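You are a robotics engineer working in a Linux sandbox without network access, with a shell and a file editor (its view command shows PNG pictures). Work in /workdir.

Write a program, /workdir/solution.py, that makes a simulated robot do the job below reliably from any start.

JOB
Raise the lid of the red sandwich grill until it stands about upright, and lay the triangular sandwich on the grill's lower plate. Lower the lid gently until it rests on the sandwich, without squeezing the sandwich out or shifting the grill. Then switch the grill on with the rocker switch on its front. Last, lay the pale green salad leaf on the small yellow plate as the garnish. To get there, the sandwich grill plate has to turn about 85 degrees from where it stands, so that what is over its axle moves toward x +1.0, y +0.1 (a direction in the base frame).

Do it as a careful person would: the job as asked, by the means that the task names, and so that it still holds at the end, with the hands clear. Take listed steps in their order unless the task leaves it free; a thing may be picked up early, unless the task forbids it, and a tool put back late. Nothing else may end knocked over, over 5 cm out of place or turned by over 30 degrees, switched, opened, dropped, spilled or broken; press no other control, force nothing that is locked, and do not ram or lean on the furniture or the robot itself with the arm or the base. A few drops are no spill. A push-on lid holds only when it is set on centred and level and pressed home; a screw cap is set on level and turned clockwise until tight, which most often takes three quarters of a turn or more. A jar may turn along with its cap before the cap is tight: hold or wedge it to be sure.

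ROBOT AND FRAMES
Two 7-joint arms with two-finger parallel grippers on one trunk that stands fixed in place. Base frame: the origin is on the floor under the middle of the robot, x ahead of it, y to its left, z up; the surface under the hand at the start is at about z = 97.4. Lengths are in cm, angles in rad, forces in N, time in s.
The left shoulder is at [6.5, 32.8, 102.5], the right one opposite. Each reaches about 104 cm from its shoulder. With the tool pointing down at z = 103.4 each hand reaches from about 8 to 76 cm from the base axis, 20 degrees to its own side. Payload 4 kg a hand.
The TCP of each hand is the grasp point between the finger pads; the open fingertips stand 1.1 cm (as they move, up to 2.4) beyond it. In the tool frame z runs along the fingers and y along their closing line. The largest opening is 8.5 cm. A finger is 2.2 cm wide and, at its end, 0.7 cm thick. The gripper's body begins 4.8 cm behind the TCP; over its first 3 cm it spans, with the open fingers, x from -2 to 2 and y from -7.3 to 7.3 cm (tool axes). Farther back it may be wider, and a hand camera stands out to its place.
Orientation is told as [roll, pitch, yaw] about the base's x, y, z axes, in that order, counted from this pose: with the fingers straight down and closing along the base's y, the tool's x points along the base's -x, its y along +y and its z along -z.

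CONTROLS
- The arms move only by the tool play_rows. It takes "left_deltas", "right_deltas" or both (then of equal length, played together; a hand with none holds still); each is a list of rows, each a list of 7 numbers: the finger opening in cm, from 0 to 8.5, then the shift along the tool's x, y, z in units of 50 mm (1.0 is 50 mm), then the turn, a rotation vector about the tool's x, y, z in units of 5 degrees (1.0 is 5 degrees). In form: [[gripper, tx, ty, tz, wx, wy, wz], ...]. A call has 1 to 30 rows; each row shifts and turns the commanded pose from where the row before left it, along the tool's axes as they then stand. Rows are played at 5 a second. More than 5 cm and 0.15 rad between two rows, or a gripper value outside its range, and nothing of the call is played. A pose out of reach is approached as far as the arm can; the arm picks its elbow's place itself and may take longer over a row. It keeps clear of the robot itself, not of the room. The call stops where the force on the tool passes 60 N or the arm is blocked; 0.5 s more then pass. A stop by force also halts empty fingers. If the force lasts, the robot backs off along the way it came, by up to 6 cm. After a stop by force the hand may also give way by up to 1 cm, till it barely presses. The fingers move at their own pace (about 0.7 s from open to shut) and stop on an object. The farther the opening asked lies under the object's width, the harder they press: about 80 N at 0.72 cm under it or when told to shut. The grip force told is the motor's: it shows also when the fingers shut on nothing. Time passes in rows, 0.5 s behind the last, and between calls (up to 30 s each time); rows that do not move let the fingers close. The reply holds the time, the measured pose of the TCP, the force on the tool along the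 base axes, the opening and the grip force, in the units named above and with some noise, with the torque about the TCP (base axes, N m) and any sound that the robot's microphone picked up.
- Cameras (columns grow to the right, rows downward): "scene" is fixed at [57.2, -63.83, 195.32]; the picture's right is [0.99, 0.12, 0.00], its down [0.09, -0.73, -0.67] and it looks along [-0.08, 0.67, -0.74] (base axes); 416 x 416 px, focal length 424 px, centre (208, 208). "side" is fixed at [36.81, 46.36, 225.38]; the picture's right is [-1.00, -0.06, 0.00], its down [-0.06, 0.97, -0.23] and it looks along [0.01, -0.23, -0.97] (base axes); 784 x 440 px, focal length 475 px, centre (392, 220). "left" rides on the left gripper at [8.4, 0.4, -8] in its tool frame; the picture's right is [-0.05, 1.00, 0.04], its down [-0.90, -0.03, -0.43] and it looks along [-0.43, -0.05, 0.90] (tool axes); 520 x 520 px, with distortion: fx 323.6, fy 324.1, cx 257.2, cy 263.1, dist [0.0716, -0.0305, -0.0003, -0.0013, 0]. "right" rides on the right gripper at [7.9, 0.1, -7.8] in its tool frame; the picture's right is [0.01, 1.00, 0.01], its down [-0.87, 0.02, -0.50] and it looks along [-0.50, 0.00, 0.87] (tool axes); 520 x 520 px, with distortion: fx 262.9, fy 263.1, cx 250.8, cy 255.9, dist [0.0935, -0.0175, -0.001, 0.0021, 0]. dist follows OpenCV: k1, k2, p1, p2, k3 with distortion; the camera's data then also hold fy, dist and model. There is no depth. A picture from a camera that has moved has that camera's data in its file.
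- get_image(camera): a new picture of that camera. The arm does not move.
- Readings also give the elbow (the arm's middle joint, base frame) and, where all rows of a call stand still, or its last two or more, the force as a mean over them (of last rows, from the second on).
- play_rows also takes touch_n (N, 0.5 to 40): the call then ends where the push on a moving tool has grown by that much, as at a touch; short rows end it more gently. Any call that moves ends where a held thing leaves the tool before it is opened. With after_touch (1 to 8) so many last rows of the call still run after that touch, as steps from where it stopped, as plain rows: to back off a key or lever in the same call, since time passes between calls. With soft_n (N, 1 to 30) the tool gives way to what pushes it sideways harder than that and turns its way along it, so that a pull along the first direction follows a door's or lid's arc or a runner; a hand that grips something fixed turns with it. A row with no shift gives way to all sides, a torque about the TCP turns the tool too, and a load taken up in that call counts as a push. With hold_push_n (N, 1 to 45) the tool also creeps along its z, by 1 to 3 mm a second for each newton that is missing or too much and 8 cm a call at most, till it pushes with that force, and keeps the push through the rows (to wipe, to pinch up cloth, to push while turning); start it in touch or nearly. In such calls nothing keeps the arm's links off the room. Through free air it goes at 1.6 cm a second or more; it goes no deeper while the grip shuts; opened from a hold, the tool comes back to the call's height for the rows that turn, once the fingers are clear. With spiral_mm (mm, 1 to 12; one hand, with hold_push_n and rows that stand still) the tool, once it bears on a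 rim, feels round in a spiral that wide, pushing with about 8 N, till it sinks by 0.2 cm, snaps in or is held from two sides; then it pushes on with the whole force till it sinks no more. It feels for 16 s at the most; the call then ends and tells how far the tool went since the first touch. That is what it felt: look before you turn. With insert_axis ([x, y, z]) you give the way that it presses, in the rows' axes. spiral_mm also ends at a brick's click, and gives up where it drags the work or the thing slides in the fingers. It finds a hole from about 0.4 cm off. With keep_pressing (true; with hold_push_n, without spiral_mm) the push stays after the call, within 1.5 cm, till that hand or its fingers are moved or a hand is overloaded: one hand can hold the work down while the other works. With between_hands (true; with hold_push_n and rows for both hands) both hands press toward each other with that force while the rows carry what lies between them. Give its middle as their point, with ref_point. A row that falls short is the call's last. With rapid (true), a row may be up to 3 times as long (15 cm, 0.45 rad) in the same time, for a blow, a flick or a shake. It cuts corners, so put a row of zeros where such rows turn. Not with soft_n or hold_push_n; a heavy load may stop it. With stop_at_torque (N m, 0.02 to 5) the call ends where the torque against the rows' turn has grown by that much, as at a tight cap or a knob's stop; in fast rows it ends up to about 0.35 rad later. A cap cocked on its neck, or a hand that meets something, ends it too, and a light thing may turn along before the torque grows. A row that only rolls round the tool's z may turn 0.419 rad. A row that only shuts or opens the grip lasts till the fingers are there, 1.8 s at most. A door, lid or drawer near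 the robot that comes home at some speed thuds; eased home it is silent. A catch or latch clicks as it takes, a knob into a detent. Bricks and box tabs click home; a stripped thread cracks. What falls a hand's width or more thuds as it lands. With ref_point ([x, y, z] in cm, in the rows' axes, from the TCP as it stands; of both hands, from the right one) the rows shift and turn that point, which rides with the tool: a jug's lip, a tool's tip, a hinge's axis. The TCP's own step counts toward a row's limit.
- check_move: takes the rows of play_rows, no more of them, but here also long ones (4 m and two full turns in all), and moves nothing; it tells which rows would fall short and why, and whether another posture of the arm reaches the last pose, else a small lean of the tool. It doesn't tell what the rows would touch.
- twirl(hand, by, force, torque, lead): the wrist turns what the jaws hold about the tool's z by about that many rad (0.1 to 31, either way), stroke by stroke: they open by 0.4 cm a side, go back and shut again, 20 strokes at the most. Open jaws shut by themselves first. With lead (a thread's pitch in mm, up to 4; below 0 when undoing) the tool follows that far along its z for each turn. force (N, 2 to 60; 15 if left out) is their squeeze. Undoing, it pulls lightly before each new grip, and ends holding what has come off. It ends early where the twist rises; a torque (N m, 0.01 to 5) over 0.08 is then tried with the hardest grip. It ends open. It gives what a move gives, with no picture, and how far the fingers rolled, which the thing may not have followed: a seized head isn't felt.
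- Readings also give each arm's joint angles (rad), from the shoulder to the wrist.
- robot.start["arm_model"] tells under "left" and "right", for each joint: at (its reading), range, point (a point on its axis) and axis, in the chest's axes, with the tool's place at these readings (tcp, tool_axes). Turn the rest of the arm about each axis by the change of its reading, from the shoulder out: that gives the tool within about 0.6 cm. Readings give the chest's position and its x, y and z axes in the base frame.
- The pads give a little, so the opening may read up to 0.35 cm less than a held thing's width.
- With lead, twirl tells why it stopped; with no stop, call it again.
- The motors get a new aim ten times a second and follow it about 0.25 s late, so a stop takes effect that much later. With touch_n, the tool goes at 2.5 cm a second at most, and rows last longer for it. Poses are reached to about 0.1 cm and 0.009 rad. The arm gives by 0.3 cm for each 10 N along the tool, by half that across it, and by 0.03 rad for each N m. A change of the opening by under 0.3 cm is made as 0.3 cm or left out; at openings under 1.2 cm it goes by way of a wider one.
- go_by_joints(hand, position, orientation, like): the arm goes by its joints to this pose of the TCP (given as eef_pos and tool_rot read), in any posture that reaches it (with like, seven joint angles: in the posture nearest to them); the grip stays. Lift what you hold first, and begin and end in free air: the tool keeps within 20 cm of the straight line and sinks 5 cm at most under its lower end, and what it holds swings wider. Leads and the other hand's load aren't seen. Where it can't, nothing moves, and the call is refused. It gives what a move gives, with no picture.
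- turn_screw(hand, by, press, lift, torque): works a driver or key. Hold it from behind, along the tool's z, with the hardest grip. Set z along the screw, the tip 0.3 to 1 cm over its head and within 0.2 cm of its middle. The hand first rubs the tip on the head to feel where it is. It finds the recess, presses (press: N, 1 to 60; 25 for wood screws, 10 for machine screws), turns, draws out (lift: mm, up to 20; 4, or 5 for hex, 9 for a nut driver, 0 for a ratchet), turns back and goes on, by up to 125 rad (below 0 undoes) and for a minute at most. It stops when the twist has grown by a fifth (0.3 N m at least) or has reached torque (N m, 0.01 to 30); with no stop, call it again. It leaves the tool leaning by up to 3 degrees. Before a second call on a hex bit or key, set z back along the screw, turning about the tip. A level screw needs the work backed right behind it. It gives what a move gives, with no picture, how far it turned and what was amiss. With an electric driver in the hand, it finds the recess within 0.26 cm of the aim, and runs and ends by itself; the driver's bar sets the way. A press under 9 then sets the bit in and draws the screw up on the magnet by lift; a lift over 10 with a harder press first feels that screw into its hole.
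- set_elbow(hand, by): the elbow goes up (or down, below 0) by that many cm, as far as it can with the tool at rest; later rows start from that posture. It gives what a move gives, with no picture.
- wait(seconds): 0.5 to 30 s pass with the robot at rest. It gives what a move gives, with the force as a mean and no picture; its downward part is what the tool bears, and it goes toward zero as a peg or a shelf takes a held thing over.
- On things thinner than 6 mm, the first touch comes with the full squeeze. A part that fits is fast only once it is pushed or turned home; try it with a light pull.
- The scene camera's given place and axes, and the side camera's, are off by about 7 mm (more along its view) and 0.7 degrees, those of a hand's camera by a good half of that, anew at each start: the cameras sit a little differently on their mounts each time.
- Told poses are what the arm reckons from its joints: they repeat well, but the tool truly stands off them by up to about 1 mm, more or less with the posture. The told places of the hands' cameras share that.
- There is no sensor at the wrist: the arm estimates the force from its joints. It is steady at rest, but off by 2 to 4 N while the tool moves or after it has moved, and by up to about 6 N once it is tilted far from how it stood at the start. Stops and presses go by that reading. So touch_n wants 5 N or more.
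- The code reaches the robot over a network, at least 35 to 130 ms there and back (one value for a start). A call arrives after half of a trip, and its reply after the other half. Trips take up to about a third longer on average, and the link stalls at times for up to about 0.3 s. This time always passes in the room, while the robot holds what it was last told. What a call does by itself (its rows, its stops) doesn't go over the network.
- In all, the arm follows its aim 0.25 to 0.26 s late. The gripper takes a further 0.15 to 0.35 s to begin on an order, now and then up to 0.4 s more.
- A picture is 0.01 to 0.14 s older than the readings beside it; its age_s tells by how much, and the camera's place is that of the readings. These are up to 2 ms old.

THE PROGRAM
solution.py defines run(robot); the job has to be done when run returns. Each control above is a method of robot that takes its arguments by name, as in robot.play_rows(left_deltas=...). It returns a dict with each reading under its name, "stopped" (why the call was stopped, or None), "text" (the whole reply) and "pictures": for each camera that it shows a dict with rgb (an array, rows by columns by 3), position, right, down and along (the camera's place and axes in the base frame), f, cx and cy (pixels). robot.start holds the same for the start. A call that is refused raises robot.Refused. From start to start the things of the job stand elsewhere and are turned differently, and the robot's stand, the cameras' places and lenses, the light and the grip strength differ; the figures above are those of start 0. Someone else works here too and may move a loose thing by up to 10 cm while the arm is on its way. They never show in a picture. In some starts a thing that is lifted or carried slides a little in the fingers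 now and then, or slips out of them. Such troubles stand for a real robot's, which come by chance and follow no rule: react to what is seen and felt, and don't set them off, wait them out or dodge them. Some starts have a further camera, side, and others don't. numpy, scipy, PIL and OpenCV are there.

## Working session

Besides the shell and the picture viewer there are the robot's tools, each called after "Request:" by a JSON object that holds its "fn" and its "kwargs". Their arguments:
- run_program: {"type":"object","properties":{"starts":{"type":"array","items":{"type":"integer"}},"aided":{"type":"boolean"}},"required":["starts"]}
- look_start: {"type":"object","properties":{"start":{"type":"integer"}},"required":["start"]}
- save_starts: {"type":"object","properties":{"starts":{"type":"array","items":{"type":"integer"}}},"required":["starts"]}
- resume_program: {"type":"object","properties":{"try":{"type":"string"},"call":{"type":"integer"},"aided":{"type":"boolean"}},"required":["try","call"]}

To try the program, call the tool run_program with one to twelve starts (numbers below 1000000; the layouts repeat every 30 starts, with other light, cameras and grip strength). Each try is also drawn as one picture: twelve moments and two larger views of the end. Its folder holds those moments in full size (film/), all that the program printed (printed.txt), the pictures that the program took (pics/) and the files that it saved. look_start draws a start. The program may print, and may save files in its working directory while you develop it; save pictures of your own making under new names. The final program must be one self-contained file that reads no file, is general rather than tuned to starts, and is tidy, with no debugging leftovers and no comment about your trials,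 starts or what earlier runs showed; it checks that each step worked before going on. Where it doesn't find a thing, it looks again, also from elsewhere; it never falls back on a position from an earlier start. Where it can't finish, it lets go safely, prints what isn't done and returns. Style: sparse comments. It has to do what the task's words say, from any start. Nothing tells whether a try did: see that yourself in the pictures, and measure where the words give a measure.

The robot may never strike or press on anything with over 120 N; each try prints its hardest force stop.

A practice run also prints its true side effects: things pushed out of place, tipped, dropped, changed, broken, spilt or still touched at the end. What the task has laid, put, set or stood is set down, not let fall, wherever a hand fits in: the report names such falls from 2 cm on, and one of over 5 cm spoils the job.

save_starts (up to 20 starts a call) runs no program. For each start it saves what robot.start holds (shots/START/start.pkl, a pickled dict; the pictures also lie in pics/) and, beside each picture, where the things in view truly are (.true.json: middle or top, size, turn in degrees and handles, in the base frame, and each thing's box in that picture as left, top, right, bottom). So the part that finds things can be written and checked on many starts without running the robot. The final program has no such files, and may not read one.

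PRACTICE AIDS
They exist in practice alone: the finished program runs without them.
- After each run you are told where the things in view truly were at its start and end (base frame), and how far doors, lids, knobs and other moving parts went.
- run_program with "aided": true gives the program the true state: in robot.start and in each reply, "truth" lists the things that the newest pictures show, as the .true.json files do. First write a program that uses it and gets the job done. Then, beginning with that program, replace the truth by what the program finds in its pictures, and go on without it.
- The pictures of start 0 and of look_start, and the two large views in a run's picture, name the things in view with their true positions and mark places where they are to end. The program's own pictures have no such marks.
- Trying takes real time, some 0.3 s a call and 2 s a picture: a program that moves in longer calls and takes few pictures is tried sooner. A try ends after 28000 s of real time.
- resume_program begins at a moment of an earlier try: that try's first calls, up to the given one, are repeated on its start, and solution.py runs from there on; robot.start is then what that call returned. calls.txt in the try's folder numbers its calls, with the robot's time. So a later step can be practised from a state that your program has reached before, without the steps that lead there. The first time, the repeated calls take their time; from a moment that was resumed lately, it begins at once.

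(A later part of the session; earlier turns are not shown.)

Request:
{"fn": "run_program", "kwargs": {"starts": [29,10,24,22], "aided": true}}

```text
start 29: the program ran to its end; ended at 247 s after 157 calls; force stops 0; side effects: none; picture: runs/011_start29/film.png
truly, at the start (base frame, cm): sandwich grill plate middle [72.0, 5.9, 109.7], turned to -0.0 degrees (shut 0.0, open 100.0); sandwich middle [47.0, 32.6, 102.1], turned -26.0 degrees; endive leaf middle [46.6, 3.2, 100.4], turned 38.0 degrees; used plate middle [42.3, -21.6, 100.8], turned 34.0 degrees; rice cup middle [44.4, -39.9, 104.3], turned -108.0 degrees; rice cooker heat dial middle [56.9, -34.1, 105.3], turned to 210.0 degrees (shut 210.0, open 0.0); toaster oven timer dial middle [63.9, 41.0, 109.8], turned to 0.0 degrees (shut 0.0, open 270.0); toaster oven temperature dial middle [63.9, 41.0, 120.5], turned to 0.0 degrees (shut 0.0, open 270.0); popping corn cup middle [56.5, -56.7, 104.3], turned -87.0 degrees; rice cooker middle [71.0, -35.2, 110.0], turned -94.0 degrees; rice cooker lid middle [71.0, -35.2, 122.9], turned -94.0 degrees; can cupboard drawer middle [57.7, 24.9, 84.1], slid to 0.0 (shut 0.0, open 44.1); toaster oven door middle [67.3, 64.6, 115.2], turned to -0.0 degrees (shut 0.0, open 88.0); bread roll middle [50.1, 74.0, 102.2]
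truly, at the end (base frame, cm): sandwich grill plate middle [73.0, 5.8, 113.0], turned to 12.8 degrees (shut 0.0, open 100.0); sandwich middle [70.8, 4.7, 108.1]; sandwich grill switch middle [58.9, -5.1, 102.7], turned to 7.0 degrees (shut -7.0, open 7.0); endive leaf middle [42.5, -21.2, 101.3], turned 35.0 degrees; used plate middle [42.3, -21.6, 100.8], turned 34.0 degrees; rice cup middle [44.4, -39.9, 104.3], turned -108.0 degrees; rice cooker heat dial middle [56.9, -34.1, 105.3], turned to 210.0 degrees (shut 210.0, open 0.0); toaster oven temperature dial middle [63.9, 41.0, 120.5], turned to 0.0 degrees (shut 0.0, open 270.0); toaster oven timer dial middle [63.9, 41.0, 109.8], turned to 0.0 degrees (shut 0.0, open 270.0); rice cooker lid middle [71.0, -35.2, 122.9], turned -94.0 degrees; rice cooker middle [71.0, -35.2, 110.0], turned -94.0 degrees; popping corn cup middle [56.5, -56.7, 104.3], turned -87.0 degrees; can cupboard drawer middle [57.7, 24.9, 84.1], slid to 0.0 (shut 0.0, open 44.1)
truly, parts that move: sandwich grill plate turns from 0 (shut) to 100 (open) degrees: -0 at the start, -0 to 100 on the way, 12.8 at the end; rice cooker heat dial turns from 210 (shut) to 0 (open) degrees: 210 at the start, 210 to 210 on the way, 210 at the end; toaster oven timer dial turns from 0 (shut) to 270 (open) degrees: 0 at the start, 0 to 0 on the way, 0 at the end; toaster oven temperature dial turns from 0 (shut) to 270 (open) degrees: 0 at the start, 0 to 0 on the way, 0 at the end; can cupboard drawer slides from 0 (shut) to 441 (open) mm: 0 at the start, 0 to 0 on the way, 0 at the end; toaster oven door turns from 0 (shut) to 88 (open) degrees: -0 at the start, -0 to -0 on the way, -0 at the end; sandwich grill switch turns from -7 (shut) to 7 (open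) degrees: -7 at the start, -7 to 7 on the way, 7 at the end
rnish<_run_cod
   fit spot<detect< [ 42.29 -21.51  99.65  -0.11   1.04] k1.038 m1.00 v0.91 
* detect plate [ 42.29 -21.51  99.65  -0.11   1.04]
 242 r travel<look<find<garnish<_  [ 35.34 -22.35 123.2 ] e [ 0.07 -0.02 -0.  ] w6.04/0.1 F [-0.2 -0.9 -0.5] q [-0.4 -0.4 -0.4  1.6 -0.3  1.4  0.3]
  VIEW 26 look<find<garnish<_run_cod
   fit spot<detect< [ 42.23 -20.98 100.43 215.03   1.03] k1.027 m0.80 v1.00 
   fit spot<detect< [ 42.23 -20.96 100.43 394.71   1.02] k1.024 m1.00 v1.00 
   fit spot<detect< [ 47.04 -16.3  100.43  48.06   0.98] k0.979 m0.62 v1.00 
   fit spot<detect< [ 47.01 -16.31 100.43 228.01   0.99] k0.986 m0.63 v1.00 
* detect leaf [ 42.23 -20.96 100.43 394.71   1.02]
* garnish None
 245 r travel<withdraw<_run_code<  [ 38.   -30.06 122.03] e [ 0.   -0.06  0.03] w6.04/0.1 F [-1.   0.5 -0.1] q [-0.5 -0.3 -0.4  1.6 -0.2  1.4 -0.1]
 246 l travel<withdraw<_run_code<  [ 37.92  29.94 121.98] e [-0.08 -0.06 -0.02] w8.5/0.0 F [-0.4 -1.1  0.1] q [-0.4 -0.3 -0.3  1.6 -0.1  1.4  0.2]

start 10: the program ran to its end; ended at 294 s after 177 calls; force stops 0; side effects: none; picture: runs/011_start10/film.png
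truly, at the start (base frame, cm): sandwich grill plate middle [67.9, 7.8, 93.6], turned to -0.0 degrees (shut 0.0, open 100.0); sandwich middle [52.9, 34.7, 87.0], turned -123.0 degrees; sandwich grill switch middle [57.5, -2.7, 87.5], turned to -7.0 degrees (shut -7.0, open 7.0); endive leaf middle [43.1, 0.5, 85.5], turned -149.0 degrees; used plate middle [42.9, -18.6, 85.8], turned 55.0 degrees; toaster oven temperature dial middle [58.1, 37.4, 102.9], turned to 0.0 degrees (shut 0.0, open 270.0); rice cup middle [42.3, -38.3, 88.9], turned -130.0 degrees; toaster oven timer dial middle [58.1, 37.4, 93.7], turned to 0.0 degrees (shut 0.0, open 270.0); rice cooker heat dial middle [58.2, -27.9, 89.8], turned to 210.0 degrees (shut 210.0, open 0.0); rice cooker lid middle [70.4, -27.7, 105.0], turned -89.0 degrees; toaster oven door middle [59.1, 58.0, 98.3], turned to -0.0 degrees (shut 0.0, open 88.0); popping corn cup middle [63.8, -46.8, 88.9], turned -140.0 degrees; rice cooker middle [70.4, -27.7, 93.8], turned -89.0 degrees; bread roll middle [47.4, 66.8, 87.1]
truly, at the end (base frame, cm): sandwich grill plate middle [68.6, 7.8, 96.2], turned to 11.4 degrees (shut 0.0, open 100.0); sandwich middle [66.6, 9.0, 92.2]; sandwich grill switch middle [57.5, -2.7, 87.5], turned to 7.0 degrees (shut -7.0, open 7.0); endive leaf middle [43.0, -18.8, 86.2], turned -148.0 degrees; used plate middle [42.9, -18.6, 85.8], turned 55.0 degrees; toaster oven temperature dial middle [58.1, 37.4, 102.9], turned to 0.0 degrees (shut 0.0, open 270.0); rice cup middle [42.3, -38.3, 88.9], turned -130.0 degrees; toaster oven timer dial middle [58.1, 37.4, 93.7], turned to 0.0 degrees (shut 0.0, open 270.0); rice cooker lid middle [70.4, -27.7, 105.0], turned -89.0 degrees;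 rice cooker heat dial middle [58.2, -27.9, 89.8], turned to 210.0 degrees (shut 210.0, open 0.0); toaster oven door middle [59.1, 58.0, 98.3], turned to -0.0 degrees (shut 0.0, open 88.0); rice cooker middle [70.4, -27.7, 93.8], turned -89.0 degrees
truly, parts that move: sandwich grill plate turns from 0 (shut) to 100 (open) degrees: -0 at the start, -0 to 100 on the way, 11.4 at the end; sandwich grill switch turns from -7 (shut) to 7 (open) degrees: -7 at the start, -7 to 7 on the way, 7 at the end; toaster oven temperature dial turns from 0 (shut) to 270 (open) degrees: 0 at the start, 0 to 0 on the way, 0 at the end; toaster oven timer dial turns from 0 (shut) to 270 (open) degrees: 0 at the start, 0 to 0 on the way, 0 at the end; rice cooker heat dial turns from 210 (shut) to 0 (open) degrees: 210 at the start, 210 to 210 on the way, 210 at the end; toaster oven door turns from 0 (shut) to 88 (open) degrees: -0 at the start, -0 to -0 on the way, -0 at the end; can cupboard drawer slides from 0 (shut) to 381 (open) mm: 0 at the start, 0 to 0 on the way, 0 at the end
n_cod
* detect leaf None
 285 r travel<look<find<garnish<_  [ 40.46  15.48 106.52] e [-0.04  0.04 -0.06] w5.36/0.0 F [ 0.1  0.3 -0.9] q [ 0.6  0.4 -0.6  1.6  0.4  0.7 -0.3]
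  VIEW 37 look<find<garnish<_run_cod
* detect leaf None
 289 r travel<look<find<garnish<_  [ 40.22 -19.86 106.54] e [0.14 0.1  0.03] w5.36/0.1 F [ 1.  -0.2  0.2] q [ 0.2 -0.2 -0.2  2.2 -0.1  0.6  0.1]
  VIEW 38 look<find<garnish<_run_cod
   fit spot<detect< [ 45.46 -13.85  85.75 238.47   0.86] k0.858 m0.62 v1.00 
   fit spot<detect< [ 43.07 -18.73  85.75 212.09   0.83] k0.826 m1.00 v0.95 
   fit spot<detect< [ 43.01 -18.64  85.75 392.04   0.83] k0.829 m0.89 v0.93 
* detect leaf [ 43.07 -18.73  85.75 212.09   0.83]
* garnish None
 292 r travel<withdraw<_run_code<  [ 38.11 -29.95 122.05] e [0.11 0.05 0.05] w5.36/0.1 F [0.4 0.1 1.5] q [-0.1 -0.3 -0.1  1.6 -0.   1.4 -0.2]
 294 l travel<withdraw<_run_code<  [ 37.96  29.87 121.96] e [-0.04 -0.13 -0.04] w8.52/0.1 F [ 0.5  2.6 -1.7] q [-2.   0.3 -2.6  1.6  0.4  1.4 -0.3]

start 24: the program ran to its end; ended at 239 s after 138 calls; force stops 0; side effects: none; picture: runs/011_start24/film.png
truly, at the start (base frame, cm): sandwich grill plate middle [63.0, 3.9, 104.5], turned to -0.0 degrees (shut 0.0, open 100.0); sandwich middle [42.8, 29.2, 97.2], turned 86.0 degrees; sandwich grill switch middle [50.1, -6.0, 97.8], turned to -7.0 degrees (shut -7.0, open 7.0); endive leaf middle [44.3, -1.8, 95.6], turned -166.0 degrees; used plate middle [34.9, -26.9, 95.9], turned -85.0 degrees; rice cooker heat dial middle [47.3, -33.6, 100.3], turned to 210.0 degrees (shut 210.0, open 0.0); rice cup middle [37.8, -44.5, 99.3], turned -110.0 degrees; toaster oven temperature dial middle [56.5, 37.7, 114.7], turned to 0.0 degrees (shut 0.0, open 270.0); toaster oven timer dial middle [56.5, 37.7, 104.5], turned to 0.0 degrees (shut 0.0, open 270.0); rice cooker lid middle [60.6, -35.1, 117.0], turned -97.0 degrees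; rice cooker middle [60.6, -35.1, 104.7], turned -97.0 degrees; toaster oven door middle [60.6, 60.0, 109.7], turned to -0.0 degrees (shut 0.0, open 88.0); can cupboard drawer middle [50.0, 22.5, 80.0], slid to 0.0 (shut 0.0, open 42.0); bread roll middle [49.0, 68.0, 97.3]; sandwich grill middle [65.4, 3.7, 98.4], turned -97.0 degrees
truly, at the end (base frame, cm): sandwich grill plate middle [63.9, 3.8, 107.5], turned to 12.4 degrees (shut 0.0, open 100.0); sandwich middle [63.1, 5.2, 102.9]; sandwich grill switch middle [50.2, -6.0, 97.7], turned to 7.0 degrees (shut -7.0, open 7.0); endive leaf middle [34.6, -27.1, 96.4], turned 45.0 degrees; used plate middle [34.9, -26.9, 95.9], turned -85.0 degrees; toaster oven temperature dial middle [56.5, 37.7, 114.7], turned to 0.0 degrees (shut 0.0, open 270.0); rice cooker heat dial middle [47.3, -33.6, 100.3], turned to 210.0 degrees (shut 210.0, open 0.0); rice cooker lid middle [60.6, -35.1, 117.0], turned -97.0 degrees; toaster oven timer dial middle [56.5, 37.7, 104.5], turned to 0.0 degrees (shut 0.0, open 270.0); rice cup middle [37.8, -44.5, 99.3], turned -110.0 degrees; rice cooker middle [60.6, -35.1, 104.7], turned -97.0 degrees; popping corn cup middle [40.4, -59.2, 99.3], turned -133.0 degrees; toaster oven door middle [60.6, 60.0, 109.7], turned to -0.0 degrees (shut 0.0, open 88.0); can cupboard drawer middle [50.0, 22.5, 80.0], slid to 0.0 (shut 0.0, open 42.0); sandwich grill middle [65.5, 3.7, 98.4], turned -96.0 degrees
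truly, parts that move: sandwich grill plate turns from 0 (shut) to 100 (open) degrees: -0 at the start, -0 to 100 on the way, 12.4 at the end; sandwich grill switch turns from -7 (shut) to 7 (open) degrees: -7 at the start, -7 to 7 on the way, 7 at the end; rice cooker heat dial turns from 210 (shut) to 0 (open) degrees: 210 at the start, 210 to 210 on the way, 210 at the end; toaster oven temperature dial turns from 0 (shut) to 270 (open) degrees: 0 at the start, 0 to 0 on the way, 0 at the end; toaster oven timer dial turns from 0 (shut) to 270 (open) degrees: 0 at the start, 0 to 0 on the way, 0 at the end; toaster oven door turns from 0 (shut) to 88 (open) degrees: -0 at the start, -0 to -0 on the way, -0 at the end; can cupboard drawer slides from 0 (shut) to 420 (open) mm: 0 at the start, 0 to 0 on the way, 0 at the end
020 m1.00 v0.94 
* detect plate [ 34.79 -26.94  94.76  -0.14   1.02]
 234 r travel<look<find<garnish<_  [ 27.82 -27.72 117.99] e [-0.01 -0.06 -0.  ] w5.95/0.1 F [ 0.3 -1.  -0.5] q [ 0.6 -0.6  0.1  1.9  0.1  1.3 -0.2]
  VIEW 23 look<find<garnish<_run_cod
   fit spot<detect< [ 34.3  -26.85  95.53  45.01   1.01] k1.008 m1.00 v1.00 
   fit spot<detect< [ 34.45 -27.    95.53 225.05   1.  ] k1.002 m0.80 v1.00 
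   fit spot<detect< [ 37.86 -20.49  95.53 244.93   0.91] k0.910 m0.64 v1.00 
   fit spot<detect< [ 38.74 -21.04  95.53 415.71   0.93] k0.927 m0.60 v1.00 
   fit spot<detect< [ 41.04 -23.71  95.53  26.86   0.94] k0.938 m0.61 v1.00 
* detect leaf [ 34.3  -26.85  95.53  45.01   1.01]
* garnish None
 237 r travel<withdraw<_run_code<  [ 38.04 -29.99 122.01] e [0.04 0.01 0.01] w5.95/0.1 F [-1.3 -0.5  0.8] q [ 0.4 -0.3  0.2  1.6  0.2  1.4 -0.4]
 239 l travel<withdraw<_run_code<  [ 38.02  29.95 121.95] e [ 0.02 -0.05 -0.05] w8.48/0.0 F [ 0.3  0.5 -1. ] q [ 0.5 -0.3  0.2  1.6  0.2  1.4 -0.1]

start 22: the program ran to its end; ended at 287 s after 158 calls; force stops 0; side effects: used plate was pushed out of place; picture: runs/011_start22/film.png
truly, at the start (base frame, cm): sandwich grill plate middle [61.3, 14.7, 98.5], turned to -0.0 degrees (shut 0.0, open 100.0); sandwich middle [31.5, 44.5, 91.7], turned 82.0 degrees; sandwich grill switch middle [50.3, 3.9, 92.2], turned to -7.0 degrees (shut -7.0, open 7.0); endive leaf middle [33.7, 10.3, 90.1], turned -111.0 degrees; used plate middle [37.4, -12.4, 90.4], turned -16.0 degrees; toaster oven temperature dial middle [51.3, 45.6, 108.2], turned to 0.0 degrees (shut 0.0, open 270.0); rice cup middle [36.0, -31.5, 93.6], turned -123.0 degrees; toaster oven timer dial middle [51.3, 45.6, 98.6], turned to 0.0 degrees (shut 0.0, open 270.0); popping corn cup middle [48.1, -40.8, 93.6], turned -79.0 degrees; rice cooker heat dial middle [50.8, -22.4, 94.6], turned to 210.0 degrees (shut 210.0, open 0.0); rice cooker lid middle [63.5, -22.3, 110.4], turned -90.0 degrees; rice cooker middle [63.5, -22.3, 98.7], turned -90.0 degrees; sandwich grill middle [63.6, 14.7, 92.8], turned -90.0 degrees; toaster oven door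 middle [52.6, 67.1, 103.5], turned to -0.0 degrees (shut 0.0, open 88.0); bread roll middle [35.7, 65.9, 91.8]; can cupboard drawer middle [47.0, 30.7, 75.4], slid to 0.0 (shut 0.0, open 39.7)
truly, at the end (base frame, cm): sandwich grill plate middle [62.1, 14.7, 101.4], turned to 12.1 degrees (shut 0.0, open 100.0); sandwich middle [61.0, 13.5, 97.0]; sandwich grill switch middle [50.3, 3.9, 92.2], turned to 7.0 degrees (shut -7.0, open 7.0); endive leaf middle [43.8, -22.5, 90.9], turned 1.0 degrees; used plate middle [43.6, -23.2, 90.4], turned -13.0 degrees; toaster oven temperature dial middle [51.3, 45.6, 108.2], turned to 0.0 degrees (shut 0.0, open 270.0); rice cup middle [35.9, -32.0, 93.6], turned -127.0 degrees; rice cooker lid middle [63.5, -22.3, 110.4], turned -90.0 degrees; toaster oven timer dial middle [51.3, 45.6, 98.6], turned to 0.0 degrees (shut 0.0, open 270.0); rice cooker heat dial middle [50.8, -22.4, 94.6], turned to 210.0 degrees (shut 210.0, open 0.0); popping corn cup middle [48.1, -40.8, 93.6], turned -79.0 degrees; rice cooker middle [63.5, -22.3, 98.7], turned -90.0 degrees; sandwich grill middle [63.6, 14.7, 92.8], turned -90.0 degrees; toaster oven door middle [52.6, 67.1, 103.5], turned to -0.0 degrees (shut 0.0, open 88.0)
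truly, parts that move: sandwich grill plate turns from 0 (shut) to 100 (open) degrees: -0 at the start, -0 to 100 on the way, 12.1 at the end; sandwich grill switch turns from -7 (shut) to 7 (open) degrees: -7 at the start, -7 to 7 on the way, 7 at the end; toaster oven temperature dial turns from 0 (shut) to 270 (open) degrees: 0 at the start, 0 to 0 on the way, 0 at the end; toaster oven timer dial turns from 0 (shut) to 270 (open) degrees: 0 at the start, 0 to 0 on the way, 0 at the end; rice cooker heat dial turns from 210 (shut) to 0 (open) degrees: 210 at the start, 210 to 210 on the way, 210 at the end; toaster oven door turns from 0 (shut) to 88 (open) degrees: -0 at the start, -0 to -0 on the way, -0 at the end; can cupboard drawer slides from 0 (shut) to 397 (open) mm: 0 at the start, 0 to 0 on the way, 0 at the end; pan cupboard drawer slides from 0 (shut) to 397 (open) mm: 0 at the start, 0 to 0 on the way, 0 at the end
nish<_run_cod
   fit spot<detect< [ 43.66 -23.16  89.48   0.21   0.91] k0.915 m1.00 v0.86 
* detect plate [ 43.66 -23.16  89.48   0.21   0.91]
 283 r travel<look<find<garnish<_  [ 36.94 -24.48 112.71] e [-0.02 -0.01  0.01] w5.67/0.1 F [-0.1  3.2 -0.5] q [-0.  -0.3 -0.2  2.  -0.1  1.   0.2]
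  VIEW 29 look<find<garnish<_run_cod
   fit spot<detect< [ 43.86 -22.78  90.17   0.26   0.91] k0.910 m0.99 v1.00 
   fit spot<detect< [ 43.86 -22.9   90.17 180.19   0.9 ] k0.905 m0.80 v1.00 
   fit spot<detect< [ 43.86 -22.81  90.17   0.41   0.91] k0.909 m0.99 v1.00 
   fit spot<detect< [ 43.86 -23.08  90.17 180.18   0.9 ] k0.904 m0.81 v1.00 
* detect leaf [ 43.86 -22.81  90.17   0.41   0.91]
* garnish None
 285 r travel<withdraw<_run_code<  [ 37.92 -29.99 122.03] e [-0.08  0.01  0.03] w5.67/0.0 F [-0.4  2.6  2. ] q [-0.2 -0.3 -0.2  1.6 -0.1  1.4 -0.2]
 287 l travel<withdraw<_run_code<  [ 38.08  29.97 121.96] e [ 0.08 -0.03 -0.04] w8.53/0.1 F [-1.6  0.6  1.6] q [-0.  -0.3 -0.1  1.6  0.   1.4  0.1]
```

```bash
cd /workdir; python3 dev/sm.py 011
```

```text
011_start10 no-sa g[-0.05  0.19  0.23] yaw0.1 k0.0 m0.98 H0,0,42,90 top100 sa:t30h57w57 w5.88/3.2 H0,0,42,90 
   !133 l let_down<lower_lid<_run_co SHORT stopped in row 1 (left hand): the held thing left the tool lid47.5
    pr:t55h46w181 L66 L240 le:t10h-59w121 
   !212 r travel<carry<serve<garnish SHORT stopped in row 6 (right hand): the held thing left the tool lf[43.0,-11.8,88.5](-148.0
    le:t10h90w270 no-le le:t10h-59w121 no-le no-le no-le no-le 
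   !265 r pick<garnish<_run_code<_ru SHORT stopped in row 3 (right hand): the held thing left the tool lf[42.7,-18.1,88.2](-147.0
    J no-le no-le no-le 
    F ['14@121:swing<let_', '13@122:swing<let_', '12@186:switch_on<'] qmax [2.2 1.1 2.6 2.4 2.6 1.6 2.6] q6min 0.6
011_start22 no-sa no-le g[ 0.    0.08 -0.02] yaw-0.0 k-0.4 m0.99 H0,0,28,90 top100 sa:t20h82w262 w6.12/3.0 J H0,0,28,90 no-le pr:t50h45w180 L47 L254 J le:t10h103w283 no-pl le:t20h-73w287 no-le 
    F ['10@230:grip<pick<', '10@55:swing<rais', '9@52:swing<rais'] qmax [2.3 1.  2.7 2.3 2.4 1.8 2.6] q6min 0.5
011_start24 g[-0.26 -0.16 -0.14] yaw-0.2 k0.4 m0.99 H0,0,42,90 top100 J sa:t20h-94w86 w6.64/4.0 H0,0,42,90 pr:t40h8w158 L49 L254 le:t31h88w280 
   !212 r pick<garnish<_run_code<_ru SHORT stopped in row 1 (right hand): the held thing left the tool lf[45.5,-3.0,96.0](-161.0,
    
    F ['13@226:set_down<s', '10@211:grip<pick<', '9@49:swing<rais'] qmax [2.2 0.8 2.5 2.1 1.2 1.6 2.1] q6min -0.1
011_start29 no-sa g[ 0.13 -0.01 -0.05] yaw0.0 k0.6 m0.98 H6,-8,42,90 top100 sa:t30h-26w154 w6.98/3.7 H6,-8,42,90 pr:t45h11w146 L50 L44 pr:t40h11w146 L62 L251 J le:t10h-52w308 
   !226 r pick<garnish<_run_code<_ru SHORT stopped in row 3 (right hand): the held thing left the tool lf[46.5,3.7,101.2](32.0,10
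    
    F ['17@195:switch_on<', '11@177:switch_on<', '11@232:set_down<s'] qmax [1.8 0.8 2.4 2.1 0.7 1.7 1.9] q6min 0.1
```

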